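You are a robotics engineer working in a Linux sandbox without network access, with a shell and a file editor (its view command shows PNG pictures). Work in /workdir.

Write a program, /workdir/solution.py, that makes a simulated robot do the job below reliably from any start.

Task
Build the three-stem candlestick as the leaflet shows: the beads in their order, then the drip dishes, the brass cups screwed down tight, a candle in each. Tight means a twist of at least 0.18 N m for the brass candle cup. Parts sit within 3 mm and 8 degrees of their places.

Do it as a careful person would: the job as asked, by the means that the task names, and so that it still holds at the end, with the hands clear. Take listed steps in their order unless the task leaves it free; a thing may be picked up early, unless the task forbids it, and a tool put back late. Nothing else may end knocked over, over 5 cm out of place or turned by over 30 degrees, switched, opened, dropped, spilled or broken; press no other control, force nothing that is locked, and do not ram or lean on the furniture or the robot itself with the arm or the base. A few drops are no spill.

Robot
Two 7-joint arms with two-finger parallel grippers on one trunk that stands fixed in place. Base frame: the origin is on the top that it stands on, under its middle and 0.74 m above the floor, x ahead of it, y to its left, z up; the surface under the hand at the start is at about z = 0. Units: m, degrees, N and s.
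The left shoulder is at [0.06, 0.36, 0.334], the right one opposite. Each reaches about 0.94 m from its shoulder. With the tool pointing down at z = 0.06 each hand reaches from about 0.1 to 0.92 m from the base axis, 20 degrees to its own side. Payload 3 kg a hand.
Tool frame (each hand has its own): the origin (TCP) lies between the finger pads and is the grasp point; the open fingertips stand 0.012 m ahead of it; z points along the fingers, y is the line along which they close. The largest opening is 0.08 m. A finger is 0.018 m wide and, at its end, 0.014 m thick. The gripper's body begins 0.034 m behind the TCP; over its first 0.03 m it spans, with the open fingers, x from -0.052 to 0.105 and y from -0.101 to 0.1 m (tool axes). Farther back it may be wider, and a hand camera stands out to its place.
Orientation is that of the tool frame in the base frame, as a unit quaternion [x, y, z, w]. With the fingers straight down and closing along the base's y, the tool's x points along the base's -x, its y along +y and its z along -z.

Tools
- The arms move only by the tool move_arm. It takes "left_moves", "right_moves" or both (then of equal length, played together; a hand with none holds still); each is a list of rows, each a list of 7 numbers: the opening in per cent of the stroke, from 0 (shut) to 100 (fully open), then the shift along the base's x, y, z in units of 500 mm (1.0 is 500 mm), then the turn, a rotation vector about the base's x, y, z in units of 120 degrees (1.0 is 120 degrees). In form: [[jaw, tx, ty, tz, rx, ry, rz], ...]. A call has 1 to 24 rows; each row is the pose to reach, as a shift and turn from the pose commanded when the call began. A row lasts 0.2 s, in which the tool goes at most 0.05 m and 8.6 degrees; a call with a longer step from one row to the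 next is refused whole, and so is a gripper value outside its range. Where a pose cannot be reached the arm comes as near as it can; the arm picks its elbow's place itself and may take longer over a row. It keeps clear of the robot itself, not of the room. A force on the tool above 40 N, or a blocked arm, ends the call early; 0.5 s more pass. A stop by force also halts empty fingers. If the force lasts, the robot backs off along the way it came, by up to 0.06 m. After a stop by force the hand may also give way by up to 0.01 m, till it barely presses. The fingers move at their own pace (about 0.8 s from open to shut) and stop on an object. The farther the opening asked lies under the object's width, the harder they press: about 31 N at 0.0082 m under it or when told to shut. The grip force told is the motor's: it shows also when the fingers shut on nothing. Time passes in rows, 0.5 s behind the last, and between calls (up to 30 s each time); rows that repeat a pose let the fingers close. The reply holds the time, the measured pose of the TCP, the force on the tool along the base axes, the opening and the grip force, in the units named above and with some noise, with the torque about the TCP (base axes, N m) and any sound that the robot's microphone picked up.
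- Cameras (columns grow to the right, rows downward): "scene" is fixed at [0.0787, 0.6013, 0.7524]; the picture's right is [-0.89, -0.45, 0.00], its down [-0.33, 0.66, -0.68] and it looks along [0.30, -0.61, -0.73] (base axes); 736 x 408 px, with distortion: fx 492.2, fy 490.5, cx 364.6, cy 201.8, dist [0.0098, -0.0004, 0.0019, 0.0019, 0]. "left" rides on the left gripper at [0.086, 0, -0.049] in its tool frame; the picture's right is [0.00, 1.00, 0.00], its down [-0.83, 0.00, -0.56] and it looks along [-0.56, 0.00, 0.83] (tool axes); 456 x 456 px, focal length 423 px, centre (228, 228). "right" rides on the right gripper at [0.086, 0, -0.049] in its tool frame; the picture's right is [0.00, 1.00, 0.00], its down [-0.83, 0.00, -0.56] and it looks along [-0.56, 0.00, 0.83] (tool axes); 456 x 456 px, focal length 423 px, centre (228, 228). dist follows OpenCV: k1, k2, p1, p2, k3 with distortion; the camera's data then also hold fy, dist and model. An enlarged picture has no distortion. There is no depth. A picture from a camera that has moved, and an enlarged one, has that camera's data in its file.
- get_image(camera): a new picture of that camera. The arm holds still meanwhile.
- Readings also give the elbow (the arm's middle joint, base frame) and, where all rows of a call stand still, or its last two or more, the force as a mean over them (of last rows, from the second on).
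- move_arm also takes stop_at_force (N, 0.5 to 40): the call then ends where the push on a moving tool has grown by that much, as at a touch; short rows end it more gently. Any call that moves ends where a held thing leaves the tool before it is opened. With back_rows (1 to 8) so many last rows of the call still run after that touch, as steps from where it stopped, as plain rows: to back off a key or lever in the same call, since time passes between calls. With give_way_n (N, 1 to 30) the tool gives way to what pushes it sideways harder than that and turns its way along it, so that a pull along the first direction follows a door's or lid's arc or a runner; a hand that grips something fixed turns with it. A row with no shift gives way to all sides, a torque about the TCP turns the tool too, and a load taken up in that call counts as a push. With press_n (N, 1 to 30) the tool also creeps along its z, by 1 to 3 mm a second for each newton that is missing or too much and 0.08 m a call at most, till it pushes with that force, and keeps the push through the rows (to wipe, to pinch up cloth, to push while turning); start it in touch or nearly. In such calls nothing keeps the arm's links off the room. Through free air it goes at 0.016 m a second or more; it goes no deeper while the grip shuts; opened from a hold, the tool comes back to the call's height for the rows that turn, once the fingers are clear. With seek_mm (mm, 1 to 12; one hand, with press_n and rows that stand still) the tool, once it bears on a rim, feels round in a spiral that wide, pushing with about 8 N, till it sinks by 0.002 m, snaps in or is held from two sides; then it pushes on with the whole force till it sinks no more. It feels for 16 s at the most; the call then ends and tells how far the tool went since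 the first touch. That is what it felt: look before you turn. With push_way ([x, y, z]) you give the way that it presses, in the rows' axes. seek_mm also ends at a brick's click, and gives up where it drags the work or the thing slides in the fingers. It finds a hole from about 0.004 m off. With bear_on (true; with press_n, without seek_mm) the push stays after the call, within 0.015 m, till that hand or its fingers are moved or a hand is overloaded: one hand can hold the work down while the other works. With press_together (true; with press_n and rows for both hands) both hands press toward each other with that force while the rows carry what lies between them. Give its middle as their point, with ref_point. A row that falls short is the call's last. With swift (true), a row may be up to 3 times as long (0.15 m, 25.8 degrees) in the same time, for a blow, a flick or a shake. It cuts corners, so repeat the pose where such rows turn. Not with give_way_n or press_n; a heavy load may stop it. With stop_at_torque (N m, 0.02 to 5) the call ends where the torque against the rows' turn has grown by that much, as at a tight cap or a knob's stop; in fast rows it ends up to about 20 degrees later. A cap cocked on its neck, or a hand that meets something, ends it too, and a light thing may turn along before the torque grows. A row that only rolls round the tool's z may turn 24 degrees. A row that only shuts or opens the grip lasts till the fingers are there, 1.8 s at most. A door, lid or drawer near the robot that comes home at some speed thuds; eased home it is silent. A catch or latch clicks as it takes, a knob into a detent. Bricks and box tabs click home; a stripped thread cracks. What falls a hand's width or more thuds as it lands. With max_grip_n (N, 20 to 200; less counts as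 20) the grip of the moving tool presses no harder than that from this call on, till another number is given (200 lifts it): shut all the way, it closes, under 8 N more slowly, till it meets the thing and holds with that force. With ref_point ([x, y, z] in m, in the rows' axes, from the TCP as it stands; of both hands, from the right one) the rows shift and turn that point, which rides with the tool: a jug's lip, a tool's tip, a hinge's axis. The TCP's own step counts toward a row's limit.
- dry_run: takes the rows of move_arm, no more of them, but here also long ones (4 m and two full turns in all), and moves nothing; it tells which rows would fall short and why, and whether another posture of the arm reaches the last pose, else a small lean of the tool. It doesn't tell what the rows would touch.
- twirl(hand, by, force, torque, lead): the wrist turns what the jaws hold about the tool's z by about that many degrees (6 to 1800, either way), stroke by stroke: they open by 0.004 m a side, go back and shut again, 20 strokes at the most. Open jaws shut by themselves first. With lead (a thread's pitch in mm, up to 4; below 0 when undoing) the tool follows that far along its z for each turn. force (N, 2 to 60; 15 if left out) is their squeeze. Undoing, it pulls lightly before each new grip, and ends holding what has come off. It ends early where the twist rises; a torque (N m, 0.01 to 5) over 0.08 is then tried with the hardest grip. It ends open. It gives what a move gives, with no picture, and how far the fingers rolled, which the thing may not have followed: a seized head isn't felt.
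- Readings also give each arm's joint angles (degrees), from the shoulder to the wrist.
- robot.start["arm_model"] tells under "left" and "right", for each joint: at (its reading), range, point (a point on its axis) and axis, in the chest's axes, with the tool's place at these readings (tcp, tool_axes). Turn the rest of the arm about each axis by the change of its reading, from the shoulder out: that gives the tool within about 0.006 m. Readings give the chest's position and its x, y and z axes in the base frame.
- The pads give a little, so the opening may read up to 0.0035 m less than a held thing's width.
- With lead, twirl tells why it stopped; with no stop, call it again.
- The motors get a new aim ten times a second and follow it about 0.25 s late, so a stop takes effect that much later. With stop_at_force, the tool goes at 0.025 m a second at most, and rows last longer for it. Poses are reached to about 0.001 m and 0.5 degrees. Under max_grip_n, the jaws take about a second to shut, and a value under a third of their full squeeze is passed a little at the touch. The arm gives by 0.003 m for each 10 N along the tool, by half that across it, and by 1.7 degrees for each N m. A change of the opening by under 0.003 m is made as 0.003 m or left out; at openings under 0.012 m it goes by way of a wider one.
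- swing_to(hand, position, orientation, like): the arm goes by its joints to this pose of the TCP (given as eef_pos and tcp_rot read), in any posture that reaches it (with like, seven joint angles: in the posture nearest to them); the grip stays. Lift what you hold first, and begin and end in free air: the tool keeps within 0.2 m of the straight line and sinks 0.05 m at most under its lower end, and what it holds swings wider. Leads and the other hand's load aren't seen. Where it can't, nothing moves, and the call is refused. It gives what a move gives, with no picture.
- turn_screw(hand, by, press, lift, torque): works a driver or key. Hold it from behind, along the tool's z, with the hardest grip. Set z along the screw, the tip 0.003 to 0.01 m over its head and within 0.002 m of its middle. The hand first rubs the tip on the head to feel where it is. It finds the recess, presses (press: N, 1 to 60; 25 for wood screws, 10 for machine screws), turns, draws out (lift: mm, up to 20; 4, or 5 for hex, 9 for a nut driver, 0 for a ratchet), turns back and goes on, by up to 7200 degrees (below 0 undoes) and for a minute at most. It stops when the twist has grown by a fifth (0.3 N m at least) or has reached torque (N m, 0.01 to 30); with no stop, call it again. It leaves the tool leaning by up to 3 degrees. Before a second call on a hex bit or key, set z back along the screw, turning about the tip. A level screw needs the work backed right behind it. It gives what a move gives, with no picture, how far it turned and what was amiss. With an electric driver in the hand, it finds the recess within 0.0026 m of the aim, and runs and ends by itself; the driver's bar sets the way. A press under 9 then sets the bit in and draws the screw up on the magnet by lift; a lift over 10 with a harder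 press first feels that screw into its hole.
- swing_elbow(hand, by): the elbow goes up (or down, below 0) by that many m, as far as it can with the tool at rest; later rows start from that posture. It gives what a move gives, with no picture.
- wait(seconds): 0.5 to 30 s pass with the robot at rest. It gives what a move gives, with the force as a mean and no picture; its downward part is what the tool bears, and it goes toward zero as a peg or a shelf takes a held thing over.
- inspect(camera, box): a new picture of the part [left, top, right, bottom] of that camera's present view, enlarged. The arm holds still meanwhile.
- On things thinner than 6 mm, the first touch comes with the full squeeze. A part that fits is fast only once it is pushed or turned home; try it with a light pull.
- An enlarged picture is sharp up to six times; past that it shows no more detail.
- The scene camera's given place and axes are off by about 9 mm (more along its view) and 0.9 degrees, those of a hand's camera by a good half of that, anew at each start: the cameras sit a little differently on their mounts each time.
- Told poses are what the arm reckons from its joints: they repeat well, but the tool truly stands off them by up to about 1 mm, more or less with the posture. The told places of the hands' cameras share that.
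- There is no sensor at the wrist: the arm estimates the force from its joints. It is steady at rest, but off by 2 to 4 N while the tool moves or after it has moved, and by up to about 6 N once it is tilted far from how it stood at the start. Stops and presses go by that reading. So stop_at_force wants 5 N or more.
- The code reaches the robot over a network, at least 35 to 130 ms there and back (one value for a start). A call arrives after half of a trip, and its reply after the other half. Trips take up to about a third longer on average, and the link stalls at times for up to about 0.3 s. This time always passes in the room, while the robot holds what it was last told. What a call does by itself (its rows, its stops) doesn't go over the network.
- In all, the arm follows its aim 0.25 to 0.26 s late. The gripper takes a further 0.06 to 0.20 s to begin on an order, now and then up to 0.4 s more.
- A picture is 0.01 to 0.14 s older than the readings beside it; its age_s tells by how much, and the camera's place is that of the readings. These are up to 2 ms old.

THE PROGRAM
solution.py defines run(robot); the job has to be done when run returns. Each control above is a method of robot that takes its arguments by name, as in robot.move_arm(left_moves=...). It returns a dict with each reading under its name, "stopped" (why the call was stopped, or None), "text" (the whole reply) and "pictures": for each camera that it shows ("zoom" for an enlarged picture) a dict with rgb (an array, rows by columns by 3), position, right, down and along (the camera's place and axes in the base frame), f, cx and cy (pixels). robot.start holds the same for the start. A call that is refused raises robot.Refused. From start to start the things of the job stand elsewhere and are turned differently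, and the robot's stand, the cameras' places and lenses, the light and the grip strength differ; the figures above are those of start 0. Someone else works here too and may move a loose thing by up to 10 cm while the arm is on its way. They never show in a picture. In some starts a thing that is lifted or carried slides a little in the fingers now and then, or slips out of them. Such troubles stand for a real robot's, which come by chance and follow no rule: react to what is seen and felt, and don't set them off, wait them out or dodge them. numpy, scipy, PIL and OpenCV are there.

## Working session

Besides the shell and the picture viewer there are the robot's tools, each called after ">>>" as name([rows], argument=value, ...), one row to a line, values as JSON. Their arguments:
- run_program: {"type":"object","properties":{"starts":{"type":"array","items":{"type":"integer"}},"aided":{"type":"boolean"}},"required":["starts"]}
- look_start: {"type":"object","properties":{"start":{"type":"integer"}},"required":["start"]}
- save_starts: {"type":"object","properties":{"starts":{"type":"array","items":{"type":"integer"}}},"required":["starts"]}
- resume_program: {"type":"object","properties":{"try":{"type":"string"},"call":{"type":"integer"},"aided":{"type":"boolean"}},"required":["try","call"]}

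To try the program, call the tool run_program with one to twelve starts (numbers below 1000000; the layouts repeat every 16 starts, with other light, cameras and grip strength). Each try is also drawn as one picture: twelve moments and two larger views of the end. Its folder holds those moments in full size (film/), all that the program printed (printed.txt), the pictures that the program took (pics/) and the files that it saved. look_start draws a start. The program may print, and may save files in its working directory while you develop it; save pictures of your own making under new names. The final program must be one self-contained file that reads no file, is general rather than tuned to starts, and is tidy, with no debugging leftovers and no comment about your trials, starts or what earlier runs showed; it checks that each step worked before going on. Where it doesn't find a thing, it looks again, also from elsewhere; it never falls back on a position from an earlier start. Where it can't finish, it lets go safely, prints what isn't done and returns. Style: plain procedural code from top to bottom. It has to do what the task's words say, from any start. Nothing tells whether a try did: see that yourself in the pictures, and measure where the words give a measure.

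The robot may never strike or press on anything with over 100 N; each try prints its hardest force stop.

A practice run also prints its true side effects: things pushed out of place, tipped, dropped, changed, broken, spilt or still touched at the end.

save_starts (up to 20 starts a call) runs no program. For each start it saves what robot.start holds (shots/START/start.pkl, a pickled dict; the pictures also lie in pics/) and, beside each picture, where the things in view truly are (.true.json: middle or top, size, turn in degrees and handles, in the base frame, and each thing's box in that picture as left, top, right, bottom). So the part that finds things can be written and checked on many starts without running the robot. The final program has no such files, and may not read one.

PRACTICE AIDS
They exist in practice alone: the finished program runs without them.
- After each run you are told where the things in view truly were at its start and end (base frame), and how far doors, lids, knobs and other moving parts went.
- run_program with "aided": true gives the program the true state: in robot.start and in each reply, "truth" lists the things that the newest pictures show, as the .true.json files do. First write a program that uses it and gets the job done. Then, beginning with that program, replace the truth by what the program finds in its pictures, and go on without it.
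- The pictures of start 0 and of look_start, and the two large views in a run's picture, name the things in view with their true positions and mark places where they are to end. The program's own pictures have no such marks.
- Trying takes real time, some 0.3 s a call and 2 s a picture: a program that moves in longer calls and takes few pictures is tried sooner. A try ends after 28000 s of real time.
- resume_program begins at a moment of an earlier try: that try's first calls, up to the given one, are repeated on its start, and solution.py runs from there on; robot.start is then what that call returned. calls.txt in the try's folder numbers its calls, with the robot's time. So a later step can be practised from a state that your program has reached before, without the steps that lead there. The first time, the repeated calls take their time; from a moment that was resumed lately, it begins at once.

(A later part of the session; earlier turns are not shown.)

```bash
cd /workdir && cat src/f_view.py src/g_fit.py src/h_find.py
```

```text
# ------------------------------------------------------------------ pictures

def picture(hand, region=None):
    """A picture of the hand's camera, or a region of it enlarged."""
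    reply = call("inspect", camera=hand, box=region) if region else call("get_image", camera=hand)
    data = reply["pictures"]["zoom" if region else hand]
    axes = Rotation.from_matrix(np.column_stack([data["right"], data["down"], data["along"]])).as_matrix()
    tool = tool_pose(hand)
    return {"hand": hand, "rgb": data["rgb"], "told": pose((tool @ CAMERA_MOUNT)[:3, 3], axes), "f": data["f"],
            "middle": np.array([data["cx"], data["cy"]]) - 0.5, "tool": tool, "opening": grip_width(hand)}


def steady_picture(hand):
    call("wait", seconds=0.5)
    return picture(hand)


def camera_pose(view):
    return view["told"] @ world["mount error"][view["hand"]]


def project(view, points):
    T = camera_pose(view)
    local = (points - T[:3, 3]) @ T[:3, :3]
    return view["middle"] + view["f"] * local[..., :2] / np.maximum(local[..., 2:], 1e-3)


def rays(view, pixels):
    flat = (np.asarray(pixels, float) - view["middle"]) / view["f"]
    return unit(np.concatenate([flat, np.ones_like(flat[..., :1])], -1) @ camera_pose(view)[:3, :3].T)


def at_height(view, pixels, height):
    """Where the pixels' rays meet a level plane."""
    eye, along = camera_pose(view)[:3, 3], rays(view, pixels)
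    return eye + along * (height - eye[2]) / np.minimum(along[..., 2:], -1e-3)


def in_sight(view, points):
    """Whether the points lie in the picture and are not behind the fingers."""
    pixels = project(view, points)
    seen = (pixels > 1).all(-1) & (pixels < np.array(view["rgb"].shape[1::-1]) - 2).all(-1)
    eye, local = ((p - view["tool"][:3, 3]) @ view["tool"][:3, :3] for p in (camera_pose(view)[:3, 3], points))
    for x in np.linspace(-0.009, 0.009, 5):
        meets = eye + (local - eye) * (x - eye[0]) / np.minimum(local[..., :1] - eye[0], -1e-3)
        beside = np.abs(meets[..., 1]) - view["opening"] / 2
        seen &= (local[..., 0] > x - 0.004) | (meets[..., 2] > 0.0135) | (beside < -0.001) | (beside > 0.024)
    return seen


def region_about(view, point, reach):
    """The square of the picture that holds what lies within reach of a point; None if the point is out of view."""
    size, middle = view["rgb"].shape[0], project(view, point)
    if not in_sight(view, point):
        return None
    half = int(np.clip(reach * view["f"] / np.linalg.norm(point - view["told"][:3, 3]), size / 12, size / 2 - 1))
    left, top = (int(v) for v in np.clip(middle - half, 0, size - 2 * half))
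    return [left, top, left + 2 * half, top + 2 * half]


def close_up(view, point, reach):
    region = region_about(view, point, reach)
    return region and picture(view["hand"], region)


def crop(view, point, reach):
    region = region_about(view, point, reach)
    return region and {**view, "rgb": view["rgb"][region[1]:region[3], region[0]:region[2]], "middle": view["middle"] - region[:2]}


def look_at(hand, target, distance, wish):
    """A picture of the target from where `wish`, a cost of the viewing direction, is low; None if there is no way."""
    turns = np.array([tool_rotation(yaw, lean) for yaw in range(0, 360, 20) for lean in (-15, 0, 18, 34, 52)])
    directions = turns @ CAMERA_MOUNT[:3, 2]
    poses = np.array([pose(target - distance * d - R @ CAMERA_MOUNT[:3, 3], R) for R, d in zip(turns, directions)])
    shapes = obstacles(hand)
    sight = target - np.linspace(0.05, distance, 16)[:, None] * directions[:, None]
    blocked = clearance(np.concatenate([sight, np.full((len(sight), 16, 1), 0.012)], 2), shapes) < 0
    free = np.flatnonzero(tool_clearance(poses, carried_balls(hand), shapes) > 0.015)
    if len(free) == 0:
        return None
    q, cost = postures_for(hand, [poses[free]], shapes)
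    cost += (wish(directions) + 2 * blocked)[free] + 0.15 * np.abs(q - posture(hand)).max(1)
    for i in np.argsort(cost)[:4]:
        if np.isfinite(cost[i]) and travel(hand, q[i]):
            return steady_picture(hand)
    return None


def from_above(directions):
    return angle_between(directions, -UP) / 12


def unlike(views):
    """The wish for a slanting view from another side than those so far."""
    def wish(directions):
        cost = np.abs(angle_between(directions, -UP) - 34) / 25
        for view in views:
            cost += np.clip(58 - angle_between(directions, view["told"][:3, 2]), 0, None) ** 2 / 900
        return cost
    return wish


# ------------------------------------------------------------ fitting shapes

RIM = 48  # points on an outline


def tints(rgb, blur):
    """Brightness, redness and blueness of each pixel, as logarithms."""
    light = np.log(cv2.GaussianBlur(rgb.astype(np.float32), (0, 0), blur) + 8)
    return light - light[..., 1:2] * np.float32([1, 0, 1])


def likeness(tint, colour):
    """How far, from 0 to 1, each pixel is of that colour."""
    def distance(names):
        return np.min([np.hypot(tint[..., 0] - u, tint[..., 2] - v) for name in names for u, v in COLOURS[name]], 0)
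    if colour == "white":
        bright = tint[..., 1] - np.percentile(tint[::4, ::4, 1], 97)
        return np.clip(1.15 + bright / 0.7, 0, 1) * np.clip(2.5 - np.hypot(tint[..., 0], tint[..., 2]) / 0.2, 0, 1)
    return np.clip(0.5 + (distance(set(COLOURS) - {colour}) - distance([colour])) / 0.2, 0, 1)


def across(axes):
    """Two directions square to each axis and to each other."""
    first = unit(np.cross(axes, (0.36, 0.8, 0.48)))
    return first, np.cross(axes, first)


def fan(axes, count):
    angles = np.linspace(0, 2 * np.pi, count, endpoint=False)[:, None]
    first, second = across(axes)
    return np.cos(angles) * first[:, None] + np.sin(angles) * second[:, None]


def outline_points(shape, centres, axes, eye):
    """Evenly spaced points on the outline that each posed shape has from the eye, and the outward normals."""
    sight, axes = (centres - eye)[:, None], axes[:, None]
    sideways = fan(unit(sight[:, 0]), 36)
    normals = sideways
    for _ in range(2):
        along = np.sum(normals * axes, -1, keepdims=True)
        extent = np.sqrt(1 - np.minimum(along ** 2, 1)) * shape["outline"][:, 0] + along * shape["outline"][:, 1]
        corner, outward = shape["outline"][extent.argmax(-1)], unit(normals - along * axes)
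        normals = unit(sideways - sight * extent.max(-1, keepdims=True) / np.sum(sight ** 2, -1, keepdims=True))
    corners = corner[..., :1] * outward + corner[..., 1:] * axes
    sides = np.roll(corners, -1, 1) - corners
    normals = np.cross(sides, sight + corners)
    lengths = np.linalg.norm(normals, axis=-1) + 1e-12
    ends = np.cumsum(lengths, 1)
    marks = ends[:, -1:] * (np.arange(RIM) + 0.5) / RIM
    side = (np.arange(len(ends))[:, None], (ends[:, None] < marks[..., None]).sum(-1))
    share = 1 - (ends[side] - marks) / lengths[side]
    return centres[:, None] + corners[side] + share[..., None] * sides[side], unit(normals[side])


def edge_points(shape, centres, axes, eye):
    """Points, normals and weights of all edges in sight: first the outline, then the circles."""
    points, normals = ([v] for v in outline_points(shape, centres, axes, eye))
    weights = [np.ones(points[0].shape[:2])]
    spokes = fan(axes, 20)
    for radius, height, end, least in shape["circles"]:
        ring = centres[:, None] + height * axes[:, None] + radius * spokes
        points.append(ring)
        normals.append(unit(np.cross(np.cross(axes[:, None], spokes), ring - eye)))
        facing = end * np.sum(unit(eye - ring) * axes[:, None], -1)
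        weights.append(np.clip((facing - least) / 0.15, 0, 1))
    return np.hstack(points), np.hstack(normals), np.hstack(weights)


def find_edges(view, layers, points, normals, reach):
    """How far along each normal, within reach, the picture has its edge, and how plain that edge is (0 to 1)."""
    pixels = project(view, points)
    steps = np.linspace(-1.2, 1.2, 13, dtype=np.float32)
    stride = (project(view, points + reach * normals) - pixels).astype(np.float32)
    probes = (pixels.astype(np.float32)[..., None, :] + steps[:, None] * stride[..., None, :]).reshape(len(points), -1, 2)
    seen = cv2.remap(layers, probes, None, cv2.INTER_LINEAR, borderMode=cv2.BORDER_REPLICATE).reshape(*points.shape[:2], 13, 4)
    change = seen[..., :-2, :] - seen[..., 2:, :]
    contrast = np.sqrt(np.sum(change[..., :3] ** 2, -1))
    strength = contrast / (contrast + 0.07)
    strength[:, :RIM] *= 0.35 + 0.65 * np.clip(2 * change[:, :RIM, :, 3], -0.3, 1)
    liked = strength * (1 - 0.3 * steps[1:-1] ** 2)
    best = liked.argmax(-1)[..., None]
    near = contrast ** 2 * (np.abs(np.arange(11) - best) <= 1) + 1e-9
    offsets = reach * (near * steps[1:-1]).sum(-1) / near.sum(-1)
    return offsets, np.take_along_axis(strength, best, -1)[..., 0], in_sight(view, points)


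def fit(name, views, centres, axes, give, reaches, shown_from=None):
    """Fit the shape to the pictures from each first guess; return the best centre and axis, and their score.

    `give` is how freely (x, y, z in m, axis in radians) a fit may leave its guess; `reaches` are in mm.
    Edges lower on the part than `shown_from` count as hidden.
    """
    shape = KINDS[name]
    shown_from = shape["shown from"] if shown_from is None else shown_from
    centres, axes = (np.array(v, float) for v in np.broadcast_arrays(np.atleast_2d(centres), np.atleast_2d(axes)))
    give = np.array([*give[:3], give[3], give[3], give[3]])
    stiffness, moved = (1.5 * MM / give) ** 2, np.zeros((len(centres), 6))
    for reach in np.array(reaches) * MM:
        stacks = []
        for view in views:
            scale = view["f"] / np.linalg.norm(centres[0] - view["told"][:3, 3])
            tint = tints(view["rgb"], max(0.6, 0.13 * reach * scale))
            stacks.append(np.dstack([tint, likeness(tint, shape["colour"])]).astype(np.float32))
        for _ in range(3):
            normal_matrix, pull, support, counted = np.diag(stiffness), -stiffness * moved, 0, 0
            for view, layers in zip(views, stacks):
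                points, normals, weights = edge_points(shape, centres, axes, camera_pose(view)[:3, 3])
                offsets, strength, seen = find_edges(view, layers, points, normals, reach)
                seen &= np.sum((points - centres[:, None]) * axes[:, None], -1) > shown_from
                agreement = strength / (1 + (offsets / max(0.4 * reach, 0.7 * MM)) ** 2) - 0.3
                support, counted = support + (weights * seen * agreement).sum(1), counted + seen[:, :RIM].sum(1)
                weights = weights * seen * strength ** 2 / (1 + (offsets / (0.5 * reach)) ** 2)
                slopes = np.concatenate([normals, np.cross(points - centres[:, None], normals)], -1)
                normal_matrix = normal_matrix + np.swapaxes(slopes * weights[..., None], 1, 2) @ slopes
                pull = pull + np.sum(slopes * (weights * offsets)[..., None], 1)
            step = np.linalg.solve(normal_matrix + np.diag([0.1] * 3 + [3e-5] * 3), pull[..., None])[..., 0]
            centres, axes, moved = centres + step[:, :3], unit(axes + np.cross(step[:, 3:], axes)), moved + step
        scores = support / np.maximum(counted, 24) - 0.02 * np.sum((moved / give) ** 2, 1)
        keep = np.argsort(-scores)[:max(len(scores) // 3, 16)]
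        centres, axes, moved, scores = centres[keep], axes[keep], moved[keep], scores[keep]
    return centres[0], axes[0], scores[0]


# ------------------------------------------- finding the stand and the room

def spots(view, colour, radius):
    """The pixels where a patch of that colour and about that radius stands out, the plainest first."""
    layer = likeness(tints(view["rgb"], 0.7), colour).astype(np.float32)
    size = radius * view["f"] / np.linalg.norm(at_height(view, view["middle"], 0.05) - view["told"][:3, 3])
    contrast = cv2.GaussianBlur(layer, (0, 0), 0.6 * size) - cv2.GaussianBlur(layer, (0, 0), 1.6 * size)
    peaks = (contrast > 0.12) & (contrast == cv2.dilate(contrast, np.ones((2 * int(size) + 1,) * 2)))
    pixels = np.argwhere(peaks)[np.argsort(-contrast[peaks]), ::-1].astype(float)
    return pixels[in_sight(view, at_height(view, pixels, 0.05))]


def around(point, reach, step):
    ticks = np.arange(-reach, reach + step / 2, step)
    return point + np.array([(x, y, 0) for x in ticks for y in ticks])


def sight_crown(wide, stem, reach):
    """Where, within reach of its expected place, the stem's topmost thing is, and the close-up; None if it isn't."""
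    name, height, shown_from = crown(stem)
    view = close_up(wide, on_stem(stem, height), reach + 0.008 + KINDS[name]["radius"] + KINDS[name]["height"] / 4)
    if view is None:
        return None
    guesses = around(on_stem(stem, height), reach, 0.004)
    centre, _, score = fit(name, [view], guesses, UP, (0.02, 0.02, 1e-5, 1e-4), (3, 1.5, 0.8), shown_from)
    note("crown", stem, name, centre - on_stem(stem, height), score)
    return (centre, view) if score > 0.3 else None


def stand_through(first, last):
    across_x, across_y = (last - first)[:2]
    return pose((*(first + last)[:2] / 2, 0), turn(UP, np.degrees(np.arctan2(-across_x, across_y))))


def stand_guesses(view):
    """Poses of the stand for which the picture has a fitting spot at each stem, the likeliest first."""
    places = []
    for stem in range(3):
        name, height, _ = crown(stem)
        pixels = spots(view, KINDS[name]["colour"], KINDS[name]["radius"])[:60]
        places.append(at_height(view, pixels, height - 0.007 * (name == "tip")))
    span, centre = places[2] - places[0][:, None], (places[2] + places[0][:, None]) / 2
    misfit = np.abs(np.linalg.norm(span[..., :2], axis=-1) - np.ptp(TIPS[:, 1])) + (span[..., 1] <= 0)
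    misfit += np.linalg.norm((centre[:, :, None] - places[1])[..., :2], axis=-1).min(-1, initial=1)
    pairs = np.argwhere(misfit < 0.025)[np.argsort(misfit[misfit < 0.025])]
    return [stand_through(places[0][first], places[2][last]) for first, last in pairs[:5]]


def see_stand(wide):
    """Take the stand's pose from this view; tell whether all three stems were made out."""
    before = world["stand"]
    for guess in ([] if before is None else [before]) + stand_guesses(wide):
        world["stand"] = guess
        first = sight_crown(wide, 0, 0.012)
        last = first and sight_crown(wide, 2, 0.012)
        if last:
            world["stand"] = stand_through(first[0], last[0])
            if sight_crown(wide, 1, 0.008):
                return True
    world["stand"] = before
    return False


def locate_stand(hand):
    """Look where the stand was or is likely to be, and from elsewhere if that doesn't show it."""
    middle = np.array([0.38, 0, 0.05]) if world["stand"] is None else on_stem(1, 0.1)
    for shift in ((0, 0), (0, -0.12), (0, 0.12), (-0.12, 0), (0.05, -0.22), (0.05, 0.22)):
        wide = look_at(hand, middle + (*shift, 0), 0.45, from_above)
        if wide and see_stand(wide):
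            return
    raise Setback("the stand is not to be seen")


def adjust_camera(hand, sightings):
    """Fit how the camera sits on its hand, and where the stand is, to the tips as seen; return the misses."""
    stand = world["stand"]

    def misses(x):
        world["mount error"][hand] = pose(x[:3] * MM, Rotation.from_rotvec(x[3:6], degrees=True).as_matrix())
        world["stand"] = stand @ pose((*(x[6:8] * MM), 0), turn(UP, x[8]))
        tips = apply(world["stand"], TIPS)
        off = [(project(view, tips[stem]) - pixel) * np.linalg.norm(tips[stem] - view["told"][:3, 3]) / view["f"]
               for view, stem, pixel in sightings]
        return np.concatenate([np.ravel(off) / (0.4 * MM), x / (4, 4, 4, 0.5, 0.5, 0.5, 50, 50, 20)])

    best = least_squares(misses, np.zeros(9), loss="soft_l1").x
    return np.linalg.norm(misses(best)[:-9].reshape(-1, 2), axis=1) * 0.4 * MM


def calibrate(hand):
    """Look at the stems' tips from several sides until the views agree."""
    views, sightings = [], []
    for distance in (0.3, 0.26, 0.3, 0.26, 0.34, 0.28, 0.32, 0.24):
        wide = look_at(hand, on_stem(1, 0.12), distance, unlike(views))
        if wide is None:
            continue
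        views.append(wide)
        for stem in range(3):
            seen = sight_crown(wide, stem, 0.024 if len(views) < 4 else 0.012)
            if seen:
                sightings.append((seen[1], stem, project(seen[1], seen[0])))
        agreeing = np.sum(adjust_camera(hand, sightings) < 0.8 * MM) if sightings else 0
        if len(views) >= 5 and agreeing >= max(12, 0.8 * len(sightings)):
            return
    raise Setback(f"the {hand} camera could not make out the stems")


def top_map(views, height):
    """The tints of a level plane, pieced together from the pictures, and the points that they lie at."""
    points = np.dstack(np.meshgrid(np.arange(0, 0.75, 0.002), np.arange(-0.65, 0.65, 0.002), [height], indexing="ij"))
    total, count = 0, 0
    for view in views:
        pixels = project(view, points).astype(np.float32)
        seen = in_sight(view, points)[..., None]
        total, count = total + seen * cv2.remap(tints(view["rgb"], 0.7), pixels, None, cv2.INTER_LINEAR), count + seen
    tint = total / np.maximum(count, 1)
    return np.where(count > 0, tint, np.median(tint[count[..., 0] > 0], 0)).astype(np.float32), points


def find_outline(layer, points, depth_inside):
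    """The pose at which the layer is highest just within an outline and lowest just without."""
    cells = np.dstack(np.meshgrid(*[np.arange(-180, 181) * 0.002] * 2, [0], indexing="ij"))
    best, best_contrast = None, 0.08
    for yaw in range(-15, 16):
        depth = depth_inside(cells @ turn(UP, yaw)) / 0.005
        weights = depth * np.exp(-depth ** 2 / 2)
        weights /= np.where(depth > 0, weights[depth > 0].sum(), -weights[depth < 0].sum())
        contrast = cv2.filter2D(layer, -1, weights.astype(np.float32))
        if contrast.max() > best_contrast:
            best_contrast = contrast.max()
            best = pose(points[np.unravel_index(contrast.argmax(), contrast.shape)] * (1, 1, 0), turn(UP, yaw))
    note("outline", best_contrast)
    if best is None:
        raise Setback("the board or the leaflet is not to be seen")
    return best


def room_about(board, leaflet, leaflet_half_width):
    """The leaning leaflet, and the bounds that keep the arms off the walls and what hangs on them."""
    return [box(leaflet @ pose(rotation=turn((0, 1, 0), 30)) @ pose((0.05, 0, 0.155)), (0.05, leaflet_half_width, 0.16)),
            box(board @ pose((0.88, 0, 0)), (0.5, 3, 3)), box(board @ pose((0.77, 0, 1.25)), (0.5, 3, 0.5)),
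            box(board @ pose((0, -1.19, 0)), (3, 0.5, 3))]


def measure_room(views):
    """Find the dark board and, behind it, the foot of the white leaflet."""
    tint, points = top_map(views, BOARD_HALF[2])
    board = find_outline(-tint[..., 1], points, lambda p: (BOARD_HALF[:2] - np.abs(p[..., :2])).min(-1))
    tint, points = top_map(views, 0.003)
    paper = np.clip(tint[..., 2] - tint[..., 0], -0.7, 0)
    behind = points[:, 0, 0] > board[0, 3] + 0.05
    leaflet = find_outline(paper[behind], points[behind], lambda p: np.where(
        p[..., 0] < 0.03, np.minimum(p[..., 0], LEAFLET_HALF_WIDTH - np.abs(p[..., 1])), 1))
    world["floors"][1:] = [box(board, BOARD_HALF)]
    world["room"] = room_about(board, leaflet, LEAFLET_HALF_WIDTH + 0.004)
```

```bash
cd /workdir && cat src/i_parts.py src/j_plan.py
```

```text
# --------------------------------------------------------- finding the parts

def floor_at(points):
    """The height of what a part would lie on there: table, board or stand."""
    heights = np.zeros(np.shape(points)[:-1])
    for shape in (world["floors"][1], stand_base()):
        heights[distance_to(shape, points * np.array([1, 1, 0])) < 0] = shape["half"][2]
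    return heights


def depth_below(name, axes):
    """How far the part reaches below its middle when its axis points that way."""
    rise = np.asarray(axes)[..., 2:]
    radii, heights = KINDS[name]["outline"].T
    return (np.sqrt(np.clip(1 - rise ** 2, 0, 1)) * radii - rise * heights).max(-1)


def axis_guesses(name):
    """The ways in which such a part can come to rest."""
    level = fan(UP[None], 16)[0]
    tilts = np.radians(RESTING_TILTS.get(name, (25, 50, 70, 90)))
    ends = [UP, -UP] if name in ("cup", "dish") else [UP]
    return np.vstack(ends + [np.sin(tilt) * level + np.cos(tilt) * UP for tilt in tilts])


def kinds_of(colour):
    return [name for name, shape in KINDS.items() if shape["colour"] == colour and name != "tip"]


def best_fit(colour, views, guess, height_give, reaches):
    """The part of that colour that suits the pictures best; `guess` gives a kind's first centres and axes."""
    parts = []
    for name in kinds_of(colour):
        give = (0.02, 0.02, height_give, 0.2 if name in ("candle", "cup", "yellow") else 1.0)
        centre, axis, score = fit(name, views, *guess(name), give, reaches)
        axis = -axis if KINDS[name]["either way"] and axis[2] < 0 else axis
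        parts.append({"kind": name, "centre": centre, "axis": axis, "score": score, "sure": False, "tried": []})
    return max(parts, key=lambda part: part["score"])


def along_ray(name, view, pixel):
    """Resting poses of a part that shows at the pixel."""
    axes = axis_guesses(name)
    shifts = np.repeat((-0.03, 0, 0.03) if name == "candle" else 0, len(axes))[:, None]
    axes = np.resize(axes, (len(shifts), 3))
    heights = floor_at(at_height(view, pixel, 0.04)) + depth_below(name, axes)[:, None] + shifts * axes[:, 2:]
    return at_height(view, pixel, heights) - shifts * axes, axes


def is_hidden(view, point, shapes):
    eye = view["told"][:3, 3]
    sight = point + np.linspace(0, 0.4, 60)[:, None] * unit(eye - point)
    return any(distance_to(shape, sight).min() < 0 for shape in shapes)


def find_parts(views):
    """The loose parts that the pictures show."""
    screens = robot_shapes(views[0]["hand"]) + world["room"] + stand_shapes()
    parts = []
    for colour in ("red", "green", "blue", "purple", "orange", "yellow", "white"):
        tried = []
        for view in views:
            for pixel in spots(view, colour, KINDS[kinds_of(colour)[0]]["radius"]):
                point = at_height(view, pixel, floor_at(at_height(view, pixel, 0.04)) + 0.016)
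                known = [part_shape(part) for part in parts if KINDS[part["kind"]]["colour"] == colour]
                if is_hidden(view, point, screens + known) or any(np.linalg.norm(point - p) < 0.008 for p in tried):
                    continue
                tried.append(point)
                crops = [crop(other, point, 0.09 if colour == "red" else 0.05) for other in views if not is_hidden(other, point, screens)]
                part = best_fit(colour, [c for c in crops if c], lambda name: along_ray(name, view, pixel), 0.001, (8, 4, 2))
                note("candidate", part["kind"], part["centre"], part["axis"], part["score"])
                if part["score"] > -0.05:
                    parts.append(part)
    parts.sort(key=lambda part: -part["score"])
    return [part for i, part in enumerate(parts) if all(distance_to(part_shape(p), part["centre"]) > 0.003 for p in parts[:i])]


def resting_near(name, centre):
    """Resting poses of a part at about that place, on each floor that is close by."""
    axes = axis_guesses(name)
    floors = np.unique(floor_at(around(centre, 0.02, 0.02)))
    heights = (floors[:, None] + depth_below(name, axes)).reshape(-1, 1)
    return centre * (1, 1, 0) + heights * UP, np.tile(axes, (len(floors), 1))


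def socket_evidence(views, part):
    """Above zero if the pictures show the cup's socket at the head of its axis, below zero if at the foot."""
    evidence = 0.0
    spokes = fan(part["axis"][None], 24)[0]
    for view in views:
        eye = camera_pose(view)[:3, 3]
        facing = unit(eye - part["centre"]) @ part["axis"]
        if abs(facing) > 0.3:
            face = part["centre"] + np.sign(facing) * part["axis"] * KINDS["cup"]["height"] / 2
            rings = project(view, face + np.arange(3, 12.6, 0.5)[:, None, None] * MM * spokes).astype(np.float32)
            steps = np.abs(np.diff(cv2.remap(tints(view["rgb"], 0.8)[..., 1], rings, None, cv2.INTER_LINEAR), axis=0))
            bore, socket = (np.percentile(steps[ring].max(0), 35) for ring in (slice(0, 6), slice(15, 19)))
            note("end", facing, bore, socket)
            evidence += np.sign(facing) * np.clip(np.log((socket + 0.01) / (bore + 0.01)), -1.5, 1.5)
    return evidence


def settle(part):
    """Where a part all but stands or lies flat on its floor, take it to do so exactly."""
    rise = part["axis"][2]
    axis = np.sign(rise) * UP if abs(rise) > 0.994 else unit(part["axis"] * (1, 1, 0)) if abs(rise) < 0.04 else part["axis"]
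    height = floor_at(part["centre"]) + depth_below(part["kind"], axis)
    if abs(part["centre"][2] - height) < 0.0025:
        part.update(centre=np.array([*part["centre"][:2], height]), axis=axis)


def measure(colour, views, centre):
    """The part that these close-ups show; `sure` tells whether its pose is beyond doubt."""
    directions = np.array([unit(centre - view["told"][:3, 3]) for view in views])
    spread = angle_between(directions[:, None], directions).max()
    part = best_fit(colour, views, lambda name: resting_near(name, centre), 0.012 if spread > 25 else 0.001, (8, 4, 2, 1.2, 0.8))
    part["sure"] = spread > 25 and part["score"] > 0.2
    if part["kind"] == "cup":
        evidence = socket_evidence(views, part)
        part["axis"] = part["axis"] * (1 if evidence >= 0 else -1)
        part["sure"] = part["sure"] and abs(evidence) > 0.8
    settle(part)
    return part


def facing(axis):
    """The wish for a view that shows one end of a lying part."""
    return lambda directions: 4 * np.clip(0.65 - np.abs(directions @ axis), 0, None)


def study(hand, part):
    """Measure a part from several sides; tell whether this hand's camera could see its place at all."""
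    colour, views = KINDS[part["kind"]]["colour"], []
    for count in range(4):
        fresh, end_on = unlike(views), facing(part["axis"] * (count > 0 and abs(part["axis"][2]) < 0.6))
        wide = look_at(hand, part["centre"], 0.21, lambda directions: fresh(directions) + end_on(directions))
        view = wide and close_up(wide, part["centre"], 0.06 if colour == "red" else 0.045)
        if not view or any(angle_between(view["told"][:3, 2], old["told"][:3, 2]) < 5 for old in views):
            break
        views.append(view)
        part.update(measure(colour, views, part["centre"]), tried=part["tried"])
        truth_of(part["kind"], part["centre"])
        note("study", hand, part["kind"], part["centre"], part["axis"], part["score"], part["sure"])
        if part["sure"] or (count > 0 and part["score"] < 0.05):
            break
    return bool(views)


def far_hand(point):
    """The hand that reaches a place best: the one from the other side."""
    return "left" if point[1] < 0 else "right"


def survey(hand, widely=False):
    """Pictures of the table from above."""
    places = [(0.38, 0), (0.4, -0.26), (0.15, -0.17), (0.15, 0.17), (0.4, 0.26)]
    if widely:
        places += [(0.3, 0.5), (0.55, 0.38), (0.27, 0.1), (0.05, 0.13), (0.05, -0.13), (0.27, -0.1), (0.55, -0.36), (0.3, -0.48)]
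    views = [look_at(hand, np.array([*place, 0]), 0.53, from_above) for place in places]
    return [view for view in views if view]


def note_parts(views):
    """Bring the list of loose parts up to date; those that have not moved keep what is known of them."""
    known, world["parts"] = world["parts"], []
    for part in find_parts(views):
        same = [old for old in known if old.get("sure") and KINDS[old["kind"]]["colour"] == KINDS[part["kind"]]["colour"]
                and np.linalg.norm((old["centre"] - part["centre"])[:2]) < 0.007]
        world["parts"].append(same[0] if same else part)
        if part["kind"] == "candle" and part["axis"][2] > 0.9:
            world["rack"].append(cylinder(part["centre"] * (1, 1, 0), UP, RACK_REACH, RACK_TOP))


def study_new_parts():
    """Study what has only been seen from afar, with the other hand too where doubt remains; forget what isn't there."""
    first = world["working hand"]
    for hand, any_side in ((first, False), (OTHER[first], True), (first, True)):
        for part in sorted(world["parts"], key=lambda part: part["centre"][1]):
            if not part.get("sure") and hand not in part.setdefault("tried", []) and (any_side or far_hand(part["centre"]) == hand):
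                take_turn(hand)
                part["tried"].append(hand)
                if study(hand, part) and part["score"] < 0.05:
                    forget(part)


def forget(part):
    world["parts"] = [other for other in world["parts"] if other is not part]


# ------------------------------------------------------------------ planning

APPROACH = 0.04     # the straight stretch before and after a grip
FIRST_TURN = 160    # degrees that a cup is turned before the fingers first let go of it
HOVER_GAP = 0.04    # between a held part and its stem while both are looked at


def open_width(name):
    return 2 * KINDS[name]["radius"] + 0.012


def grip_for(name, slant, above_middle=None):
    """The part's pose in the tool frame, such that it is upright when the tool leans by `slant`."""
    above_middle = GRIP_ABOVE_MIDDLE.get(name, 0) if above_middle is None else above_middle
    rotation = turn((0, 1, 0), -slant) @ np.diag([-1.0, 1.0, -1.0])
    return pose(0.0045 * UP - above_middle * rotation[:, 2], rotation)


def slant_of(grip):
    return np.degrees(np.arctan2(grip[0, 2], -grip[2, 2]))


def spun(centre, axis):
    """A round part's poses for all its turns about its axis; the first has its y level."""
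    level = np.degrees(np.arctan2(axis[1], axis[0]))
    return np.array([pose(centre, upright_to(axis) @ turn(UP, level + spin)) for spin in range(0, 360, 10)])


def usable(hand, poses, part, extra_cost=0.0, stem=None):
    """Those tool poses that the open hand can go to and leave, as (cost, pose, posture), the best first."""
    shapes = robot_shapes(hand) + things(part, stem)
    balls = gripper_balls(open_width(part["kind"]))
    keep = np.flatnonzero(poses[:, 2, 2] < -0.3)
    keep = keep[tool_clearance(poses[keep], balls, world["floors"]) > 0]
    gaps = np.full(len(keep), FAR_ENOUGH)
    ways = [backed] + [raised] * (part["kind"] == "candle")
    for stage in [poses] + [way(poses, distance) for distance in (APPROACH / 2, APPROACH) for way in ways]:
        gaps = np.minimum(gaps, tool_clearance(stage[keep], balls, shapes))
        keep, gaps = keep[gaps > -0.002], gaps[gaps > -0.002]
    costs = np.broadcast_to(extra_cost, len(poses))[keep] + 4 * np.clip(1 - gaps / 0.015, 0, None) ** 2
    keep, costs = keep[np.argsort(costs)[:72]], np.sort(costs)[:72]
    if len(keep) == 0:
        return []
    q, strains = postures_for(hand, [way(poses[keep], APPROACH) for way in ways] + [poses[keep]], shapes + world["floors"])
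    costs += strains
    return [(costs[i], poses[keep[i]], q[i]) for i in np.argsort(costs) if np.isfinite(costs[i])]


def dearer(options, extra_cost):
    return [(cost + extra_cost, T, q) for cost, T, q in options]


def picks(hand, part, grip):
    axes = [part["axis"], -part["axis"]] if KINDS[part["kind"]]["either way"] else [part["axis"]]
    poses = np.concatenate([spun(part["centre"], axis) for axis in axes]) @ np.linalg.inv(grip)
    askew = np.abs(poses[:, 2, 1])
    return usable(hand, poses[askew < 0.6], part, 3 * askew[askew < 0.6])


def release_height(name, stem, grip):
    """How high the part's middle is when it is let go: at its seat, or as low as the stem's tip lets the hand go."""
    seat = stack_top(world["stacks"][stem]) + KINDS[name]["height"] / 2
    return max(seat, TIPS[stem, 2] - 0.029 - grip[2, 3])


def mountings(hand, part, grip, stem):
    poses = spun(on_stem(stem, release_height(part["kind"], stem, grip)), UP) @ np.linalg.inv(grip)
    options = usable(hand, poses, part, abs(slant_of(grip)) / 15, stem)
    if part["kind"] == "cup":
        wound_up = world["arms"][hand]["range"][6, 0] + np.radians(FIRST_TURN + 15)
        options = [(cost + 2 * max(0, wound_up - q[6]), T, q) for cost, T, q in options]
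    return sorted(options, key=lambda option: option[0])


def free_places(part, hands):
    """Roomy, level places on or before the board, within easy reach of one of these hands, and the room at each."""
    grid = apply(world["floors"][1]["pose"], around(np.zeros(3), BOARD_HALF[1], 0.02))
    grid = grid[(grid[:, 0] > 0.12) & (grid[:, 0] < 0.5)]
    radius = KINDS[part["kind"]]["radius"]
    floors = floor_at(grid[:, None] + (radius + 0.018) * fan(UP[None], 8))
    spans = np.array([np.linalg.norm((grid - world["arms"][hand]["point"][0])[:, :2], axis=1) for hand in hands])
    level = (np.ptp(floors, axis=1) == 0) & (floors[:, 0] < STAND_HALF[2]) & ((spans > 0.33) & (spans < 0.78)).any(0)
    grid = grid[level] + floors[level, :1] * UP
    room = np.min([distance_to(shape, grid + 0.025 * UP) for shape in robot_shapes(hands[0]) + things(part)], 0).clip(max=0.09)
    places = []
    for i in np.argsort(0.02 * np.abs(grid[:, 1]) - room):
        if room[i] > radius + 0.015 and all(np.linalg.norm(grid[i] - p) > 0.055 for p, _ in places):
            places.append((grid[i], room[i]))
    return places[:14]


def set_downs(hand, part, grip, lean, places):
    """The ways to bring the held part down on one of the places with the tool at that lean."""
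    poses, costs = [], []
    for yaw in range(0, 360, 20):
        rotation = tool_rotation(yaw, lean)
        to_tool = depth_below(part["kind"], rotation @ grip[:3, 2]) * UP - rotation @ grip[:3, 3]
        poses += [pose(place + to_tool, rotation) for place, _ in places]
        costs += [20 * (0.09 - room) for _, room in places]
    return usable(hand, np.array(poses), part, costs) if places else []


def stand_ups(hand, part, grip, places):
    """The ways to set the held part down upright, or so nearly so that it drops flat by itself."""
    slant = slant_of(grip)
    for lean in sorted(range(-40, 65, 5), key=lambda lean: abs(lean - slant)):
        options = abs(lean - slant) < RIGHTS_ITSELF.get(part["kind"], 16) and set_downs(hand, part, grip, lean, places)
        if options:
            return dearer(options, abs(lean - slant) / 8)
    return []


def cheapest(part, grips, goals):
    """The best plan to take the part with one of the grips and bring it to one of `goals(hand, grip)`."""
    starts = [(hand, grip, dearer(picks(hand, part, grip), 0.7 * (hand != world["working hand"]) + abs(slant_of(grip)) / 90))
              for hand in HANDS for grip in grips]
    best = None
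    for hand, grip, options in sorted((start for start in starts if start[2]), key=lambda start: start[2][0][0]):
        ends = (best is None or options[0][0] + 0.3 < best["cost"]) and goals(hand, grip)
        if ends and (best is None or options[0][0] + ends[0][0] < best["cost"]):
            best = {"cost": options[0][0] + ends[0][0], "hand": hand, "grip": grip, "picks": options, "goals": ends}
    return best


def plan_mounting(part, stem):
    slants = (0, 20, -20, 40, 55, -45, 70) if part["kind"] == "candle" else (0,)
    plan = cheapest(part, [grip_for(part["kind"], slant) for slant in slants], lambda hand, grip: mountings(hand, part, grip, stem))
    return plan and {**plan, "stem": stem}


def plan_standing(part, places):
    slants = (0, 20, -20, 35, -35, -42, -48, 45, 52, 58, 64, 70) + (90, -90) * (part["kind"] == "dish")
    return cheapest(part, [grip_for(part["kind"], slant) for slant in slants], lambda hand, grip: stand_ups(hand, part, grip, places))


def plan_laying(part, places):
    """Lay the part on its side where there is room to stand it up from."""
    def goals(hand, grip):
        slant = slant_of(grip)
        return set_downs(hand, part, grip, slant - 90 * np.sign(slant), places)

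    grips = [grip_for(part["kind"], side * slant, above_middle) for slant in (60, 75, 90, 105, 120, 130, 140) for side in (1, -1)
             for above_middle in ((0.007, -0.007) if part["kind"] == "cup" else (0,))]
    plan = cheapest(part, grips, goals)
    for i, (_, T, _) in enumerate(plan["goals"][:30] if plan else []):
        laid, before = T @ plan["grip"], dict(part)
        part.update(centre=laid[:3, 3], axis=laid[:3, 2])
        starts = [option for hand in HANDS for slant in (58, -42) for option in picks(hand, part, grip_for(part["kind"], slant))]
        part.update(before)
        if any(cost < 1.5 for cost, _, _ in starts):
            return {**plan, "goals": plan["goals"][i:]}
    return plan


def plan_for(part, stem):
    """What to do next with the part: mount it if that can be done, else stand it up, else lay it somewhere better."""
    mounting = part["sure"] and plan_mounting(part, stem)
    if mounting and mounting["cost"] < 6:
        return mounting
    places = free_places(part, [hand for hand in HANDS if mountings(hand, part, grip_for(part["kind"], 0), stem)] or HANDS)
    standing = (part["sure"] or part["axis"][2] > 0.9) and plan_standing(part, places)
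    if mounting and (not standing or mounting["cost"] < standing["cost"] + 2):
        return mounting
    if standing and standing["cost"] < 6:
        return standing
    plans = [plan for plan in (standing, plan_laying(part, places)) if plan]
    return min(plans, key=lambda plan: plan["cost"] + 3 * (plan is not standing), default=None)
```

```bash
cd /workdir && cat src/k_act.py src/l_job.py dev/note.py dev/exp4.py
```

```text
# ------------------------------------------------------------------ handling

def checked(stopped, doing):
    if stopped:
        raise Setback(f"stopped while {doing}: {stopped}")


def go_near(hand, options, offset):
    """Travel to the offset pose of the best option that can be got to; return that option's pose."""
    for _, T, q in options[:8]:
        near, reached = inverse(hand, offset(T)[None], [q])
        if reached[0] and travel(hand, near[0]):
            checked(slide(hand, offset(T)), "closing in")
            if np.linalg.norm((tool_pose(hand) - offset(T))[:3, 3]) < 0.004:
                return T
    raise Setback(f"the {hand} arm found no way")


def last_look(hand, part):
    """See that the part is still there, and where exactly; return how far it is from where it was expected."""
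    view = close_up(steady_picture(hand), part["centre"], 0.06 if part["kind"] == "candle" else 0.045)
    if view:
        guesses = around(part["centre"], 0.012, 0.006)
        centre, axis, score = fit(part["kind"], [view], guesses, part["axis"], (0.02, 0.02, 1e-4, 0.1), (5, 2.5, 1.2, 0.8))
        note("last look", part["kind"], centre - part["centre"], angle_between(axis, part["axis"]), score)
        truth_of(part["kind"], centre)
        if score > 0.08 and np.linalg.norm(centre - part["centre"]) < 0.012 and angle_between(axis, part["axis"]) < 15:
            return centre - part["centre"]
    part.update(sure=False, tried=[])
    raise Setback(f"the {part['kind']} part is not where it was")


def pick_up(hand, part, grip, options):
    name = part["kind"]
    set_jaws(hand, open_width(name))
    T = go_near(hand, options, lambda T: backed(T, APPROACH))
    T = shifted(T, last_look(hand, part))
    part.update(sure=False, tried=[])
    checked(slide(hand, backed(T, APPROACH - 0.005)), "lining up")
    checked(slide(hand, T, 0.003, stop_at_force=8), "reaching for a part")
    set_jaws(hand, 0, max_grip_n=HANDLING_GRIP)
    note("grip", grip_width(hand), (np.linalg.inv(T) @ tool_pose(hand)[:, 3])[:3])
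    if abs(grip_width(hand) + 0.001 - 2 * KINDS[name]["radius"]) > 0.004:
        set_jaws(hand, open_width(name))
        raise Setback(f"the fingers did not close on the {name} part as they should")
    world["held"] = {"hand": hand, "part": part, "grip": grip}
    regard_grip(picture(hand))
    checked(slide(hand, (raised if name == "candle" else backed)(T, APPROACH), 0.01), "lifting a part")


def regard_grip(view):
    """Measure how the held part sits in the fingers now; return how far its foot has moved across its axis."""
    held = world["held"]
    name, was = held["part"]["kind"], view["tool"] @ held["grip"]
    if grip_width(held["hand"]) < KINDS[name]["radius"]:
        raise Setback(f"the {name} part has left the fingers")
    shifts = np.array([(x, 0, z) for x in (-0.006, 0, 0.006) for z in (-0.004, 0, 0.005, 0.01)]) @ view["tool"][:3, :3].T
    turning = 0.3 if name in ("cup", "candle", "dish") else 0.03
    centre, axis, score = fit(name, [view], was[:3, 3] + shifts, was[:3, 2], (0.01, 0.01, 0.01, turning), (4, 2, 1), -1)
    hinge = view["tool"][:3, 1]
    tipped = np.degrees(np.arcsin(np.cross(was[:3, 2], axis) @ hinge))
    now = pose(centre - hinge * (hinge @ (centre - was[:3, 3])), turn(hinge, tipped) @ was[:3, :3])
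    note("in hand", name, (np.linalg.inv(view["tool"]) @ now - held["grip"])[:3, 3], tipped, score)
    truth_in_hand(view)
    return now, tipped, score


def let_go(hand):
    part = world["held"]["part"]
    place = tool_pose(hand) @ world["held"]["grip"]
    set_jaws(hand, open_width(part["kind"]))
    part.update(centre=place[:3, 3], axis=place[:3, 2], sure=False, tried=[])
    world["held"] = None
    checked(slide(hand, backed(tool_pose(hand), APPROACH), 0.012), "drawing back")


def set_down(hand, options):
    T = go_near(hand, options, lambda T: backed(T, APPROACH))
    regard_grip(steady_picture(hand))
    checked(slide(hand, backed(T, 0.015), 0.004, stop_at_force=8), "lowering a part")
    stopped = slide(hand, raised(T, -0.001), 0.0015, stop_at_force=5)
    note("set down", stopped, tool_pose(hand)[:3, 3] - T[:3, 3])
    let_go(hand)


def line_up(hand, stem):
    """Look at the stem and at the held part; return the tool's pose with the part's foot on the stem's top."""
    held = world["held"]
    wide = steady_picture(hand)
    regard_grip(wide)
    seen = sight_crown(wide, stem, 0.012)
    if not seen:
        raise Setback("the stem is not where it was")
    top = seen[0] + (KINDS["cup"]["height"] / 2 if crown(stem)[0] == "cup" else 0) * UP
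    now = tool_pose(hand) @ held["grip"]
    upright = pose(top + KINDS[held["part"]["kind"]]["height"] / 2 * UP, upright_to(now[:3, 2]).T @ now[:3, :3])
    return upright @ np.linalg.inv(held["grip"])


def put_on(hand, stem, options):
    """Bring the held part over the stem and down on it as far as it has to go."""
    name, grip = world["held"]["part"]["kind"], world["held"]["grip"]
    touching = crown(stem)[1] + (KINDS["cup"]["height"] / 2 if name == "candle" else 0) + KINDS[name]["height"] / 2
    way_down = touching - release_height(name, stem, grip)
    go_near(hand, options, lambda T: raised(T, way_down + HOVER_GAP))
    T = line_up(hand, stem)
    checked(slide(hand, raised(T, 0.006), 0.01), "nearing the stem")
    stopped = slide(hand, raised(T, -(way_down + 0.006 * (name == "candle"))), 0.0025, stop_at_force=7)
    sunk = T[2, 3] - tool_pose(hand)[2, 3]
    note("put on", name, sunk, way_down, stopped, world["readings"][hand + "_wrist_force"])
    if sunk < (0.002 if name == "cup" else way_down - 0.006):
        raise Setback(f"the {name} part did not go onto its stem")


def twist(hand):
    """The torque that the wrist gives about its fingers, in the sense that screws a cup on."""
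    return -np.array(world["readings"][hand + "_wrist_torque"]) @ tool_pose(hand)[:3, 2]


def roll(hand, degrees, step, **options):
    T = tool_pose(hand)
    turns = np.linspace(0, degrees, int(np.ceil(abs(degrees) / step)) + 1)[1:]
    return move(hand, np.array([T @ pose(rotation=turn(UP, by)) for by in turns]), **options)


def screw_down(hand):
    """Start the thread, run the cup down until it bears on the dish, and tighten it."""
    stopped = roll(hand, FIRST_TURN, 16, press_n=3)
    note("first turn", stopped, tool_pose(hand)[:3, 3])
    for _ in range(3):
        stopped = call("twirl", hand=hand, by=1500, force=15, torque=0.25, lead=1.25)["stopped"]
        note("twirl", stopped, tool_pose(hand)[:3, 3], world["readings"]["text"][-150:])
        if stopped:
            break
    world["opening"][hand] = open_width("cup")
    room = np.degrees(posture(hand)[6] - world["arms"][hand]["range"][6, 0])
    roll(hand, -max(20, 100 - room), 20)
    roll(hand, 10, 5)
    idle = twist(hand)
    set_jaws(hand, 0, max_grip_n=200)
    for _ in range(20):
        roll(hand, 2, 2, press_n=10)
        note("tighten", idle, twist(hand), world["readings"][hand + "_wrist_force"], tool_pose(hand)[:3, 3])
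        truth_near("cup")
        if twist(hand) - idle > TIGHT:
            return
    raise Setback("the cup does not get tight")


def is_seated(wide, name, stem):
    seat = on_stem(stem, stack_top(world["stacks"][stem]) + KINDS[name]["height"] / 2)
    view = wide and close_up(wide, seat, 0.06 if name == "candle" else 0.045)
    if not view:
        return False
    guesses = np.concatenate([around(seat + rise * UP, 0.003, 0.003) for rise in (0, 0.006, 0.012)])
    centre, axis, score = fit(name, [view], guesses, UP, (0.002, 0.002, 0.02, 0.05), (4, 2, 1.2, 0.8))
    note("seated", name, centre - seat, angle_between(axis, UP), score)
    truth_of(name, centre)
    return score > 0.15 and abs(centre[2] - seat[2]) < 0.004 and angle_between(axis, UP) < 7


def mount(hand, stem, options):
    part = world["held"]["part"]
    put_on(hand, stem, options)
    if part["kind"] == "cup":
        screw_down(hand)
    let_go(hand)
    if not is_seated(steady_picture(hand), part["kind"], stem):
        note("NOT SEATED?")
    forget(part)
    world["stacks"][stem].append(part["kind"])
    if part["kind"] == "cup":
        locate_stand(hand)


# ------------------------------------------------------------------- the job

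def get_bearings():
    """Find the stand, calibrate both cameras on it, and survey the table."""
    world["room"] = room_about(pose((0.3, 0, 0)), pose((0.46, 0, 0)), 0.6) + [box(pose((0.4, 0, 0)), (0.25, 0.6, 0.14))]
    take_turn("left")
    locate_stand("left")
    views = survey("left")
    measure_room(views)
    calibrate("left")
    measure_room(views)
    note_parts(views)
    take_turn("right")
    calibrate("right")
    study_new_parts()


def look_again(widely):
    hand = world["working hand"]
    take_turn(hand)
    locate_stand(hand)
    note_parts(survey(hand, widely))
    study_new_parts()


def make_safe():
    """After a setback: lift the hand clear, and put down what it still holds."""
    hand, held = world["working hand"], world["held"]
    if held and grip_width(hand) < KINDS[held["part"]["kind"]]["radius"]:
        world["held"] = held = None
    if held:
        slide(hand, shifted(tool_pose(hand), APPROACH * UP), 0.01)
        places = free_places(held["part"], HANDS)
        set_down(hand, stand_ups(hand, held["part"], held["grip"], places) or set_downs(hand, held["part"], held["grip"], 0, places))
    elif tool_pose(hand)[2, 3] < 0.2:
        slide(hand, backed(tool_pose(hand), 0.04), 0.01)
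    set_jaws(hand, FULL_OPENING)


def advance(name, stem):
    """Bring a part of that kind one move nearer to its stem."""
    study_new_parts()
    choices = []
    for part in sorted(world["parts"], key=lambda part: (-round(part["axis"][2], 1), np.linalg.norm(part["centre"] - on_stem(stem, 0)))):
        plan = part["kind"] == name and plan_for(part, stem)
        if plan:
            note("plan", name, part["centre"], part["axis"], plan["hand"], slant_of(plan["grip"]), plan["cost"], plan.get("stem"))
            choices.append((plan["cost"] + 5 * (not part["sure"]), part, plan))
            if choices[-1][0] < 4:
                break
    if not choices:
        raise Setback(f"no {name} part is to be found within reach")
    _, part, plan = min(choices, key=lambda choice: choice[0])
    take_turn(plan["hand"])
    pick_up(plan["hand"], part, plan["grip"], plan["picks"])
    if "stem" in plan:
        mount(plan["hand"], stem, plan["goals"])
    else:
        set_down(plan["hand"], plan["goals"])


def run(robot):
    world.update({"robot": robot, "readings": robot.start, "held": None, "stand": None, "parts": [], "stacks": [[], [], []],
                  "floors": [box(pose((0, 0, -0.5)), (3, 3, 0.5))], "rack": [],
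                  "arms": {hand: read_arm(robot.start, hand) for hand in HANDS}, "working hand": "left",
                  "opening": dict.fromkeys(HANDS, FULL_OPENING), "mount error": dict.fromkeys(HANDS, np.eye(4))})
    get_bearings()
    for name, stem in JOB:
        level, setbacks = len(world["stacks"][stem]), 0
        for _ in range(10):
            try:
                advance(name, stem)
            except Setback as setback:
                print(f"{name} on stem {stem}: {setback}")
                setbacks += 1
                if setbacks > 3:
                    return
                make_safe()
                look_again(setbacks > 1)
            if len(world["stacks"][stem]) > level:
                break
        else:
            return
    take_turn(world["working hand"])
    travel(world["working hand"], np.radians(READY))

def note(*a):
    if NOTES: print(f"   [{world['readings']['t']:.0f}]",*[np.round(v*(1000 if np.size(v)>1 and np.abs(v).max()<.03 else 1),1 if np.size(v)>1 and np.abs(v).max()<.03 else 4).tolist() if isinstance(v,(np.ndarray,float,np.floating)) else v for v in a],flush=True)
NOTES=True
NAMES=dict(green='green',blue='blue',purple='purple',yellow='yellow',orange='orange d',dish='dish',cup='cup',candle='red candle')
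def nearest_truth(k,p):
    C=[o for o in world['readings'].get('truth',[]) if NAMES[k] in o['name'] and 'rack' not in o['name']]
    return min(C,key=lambda o:np.linalg.norm(o['centre']-p)) if C else None
def truth_in_hand(view):
    h=world['held']; T=tool_pose(h['hand']); o=nearest_truth(h['part']['kind'],T[:3,3])
    if o: note('     truth in hand',(np.linalg.inv(T)@np.r_[o['centre'],1])[:3]-h['grip'][:3,3],'tilt',o['tilt'],'expected',angle_between((T@h['grip'])[:3,2],UP))
    import pickle
    pickle.dump(dict(view={**view,'rgb':cv2.imencode('.png',view['rgb'])[1]},held=h,truth=o,mount=world['mount error'],t=world['readings']['t'],ref='ref' not in h),open('inhand.pkl','ab')); h['ref']=1
def truth_near(k):
    o=nearest_truth(k,tool_pose(world['working hand'])[:3,3])
    if o: note('     truth',o['centre'],o['yaw'],o['tilt'])
def truth_of(k,c):
    o=nearest_truth(k,c)
    if o: note('     off truth',c-np.array(o['centre']),'true tilt',o['tilt'])

def run(robot):
    world.update({"robot": robot, "readings": robot.start, "held": None, "working hand":"right","opening": dict.fromkeys(HANDS, .04)})
    h='right'
    def log(tag):
        r=call('wait',seconds=.5); c=nearest_truth('cup',tool_pose(h)[:3,3]); b=[o for o in r['truth'] if 'base' in o['name']]
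        print(tag,'t',r['t'],'q7 %.1f'%r[h+'_joint angles'][6],'yaw %.1f'%np.degrees(np.arctan2(*(-tool_pose(h)[1::-1,0]))),'Tz %.3f'%r[h+'_wrist_torque'][2],r[h+'_wrist_force'],r[h+'_eef_pos'],r[h+'_grip_width'],r[h+'_grip_force'],'cup',c and (c['centre'],c['yaw']),'base',b and (b[0]['centre'],b[0]['yaw']))
    picture(h)
    log('start')
    for k in range(3):
        r=call('twirl',hand=h,by=700,force=15,lead=1.25); print(r['text'][-90:].replace('\n',' | ')); log('twirl')
        if r['stopped']: break
    set_jaws(h,.04)
    roll(h,-60,20); log('back')
    for k in range(4): roll(h,4,2); log('free')
    set_jaws(h,0,max_grip_n=200); log('shut')
    for k in range(12): roll(h,4,2); log('tighten')
    for k in range(16): roll(h,-4,2); log('loosen')
    for k in range(16): roll(h,4,2); log('tighten')
```

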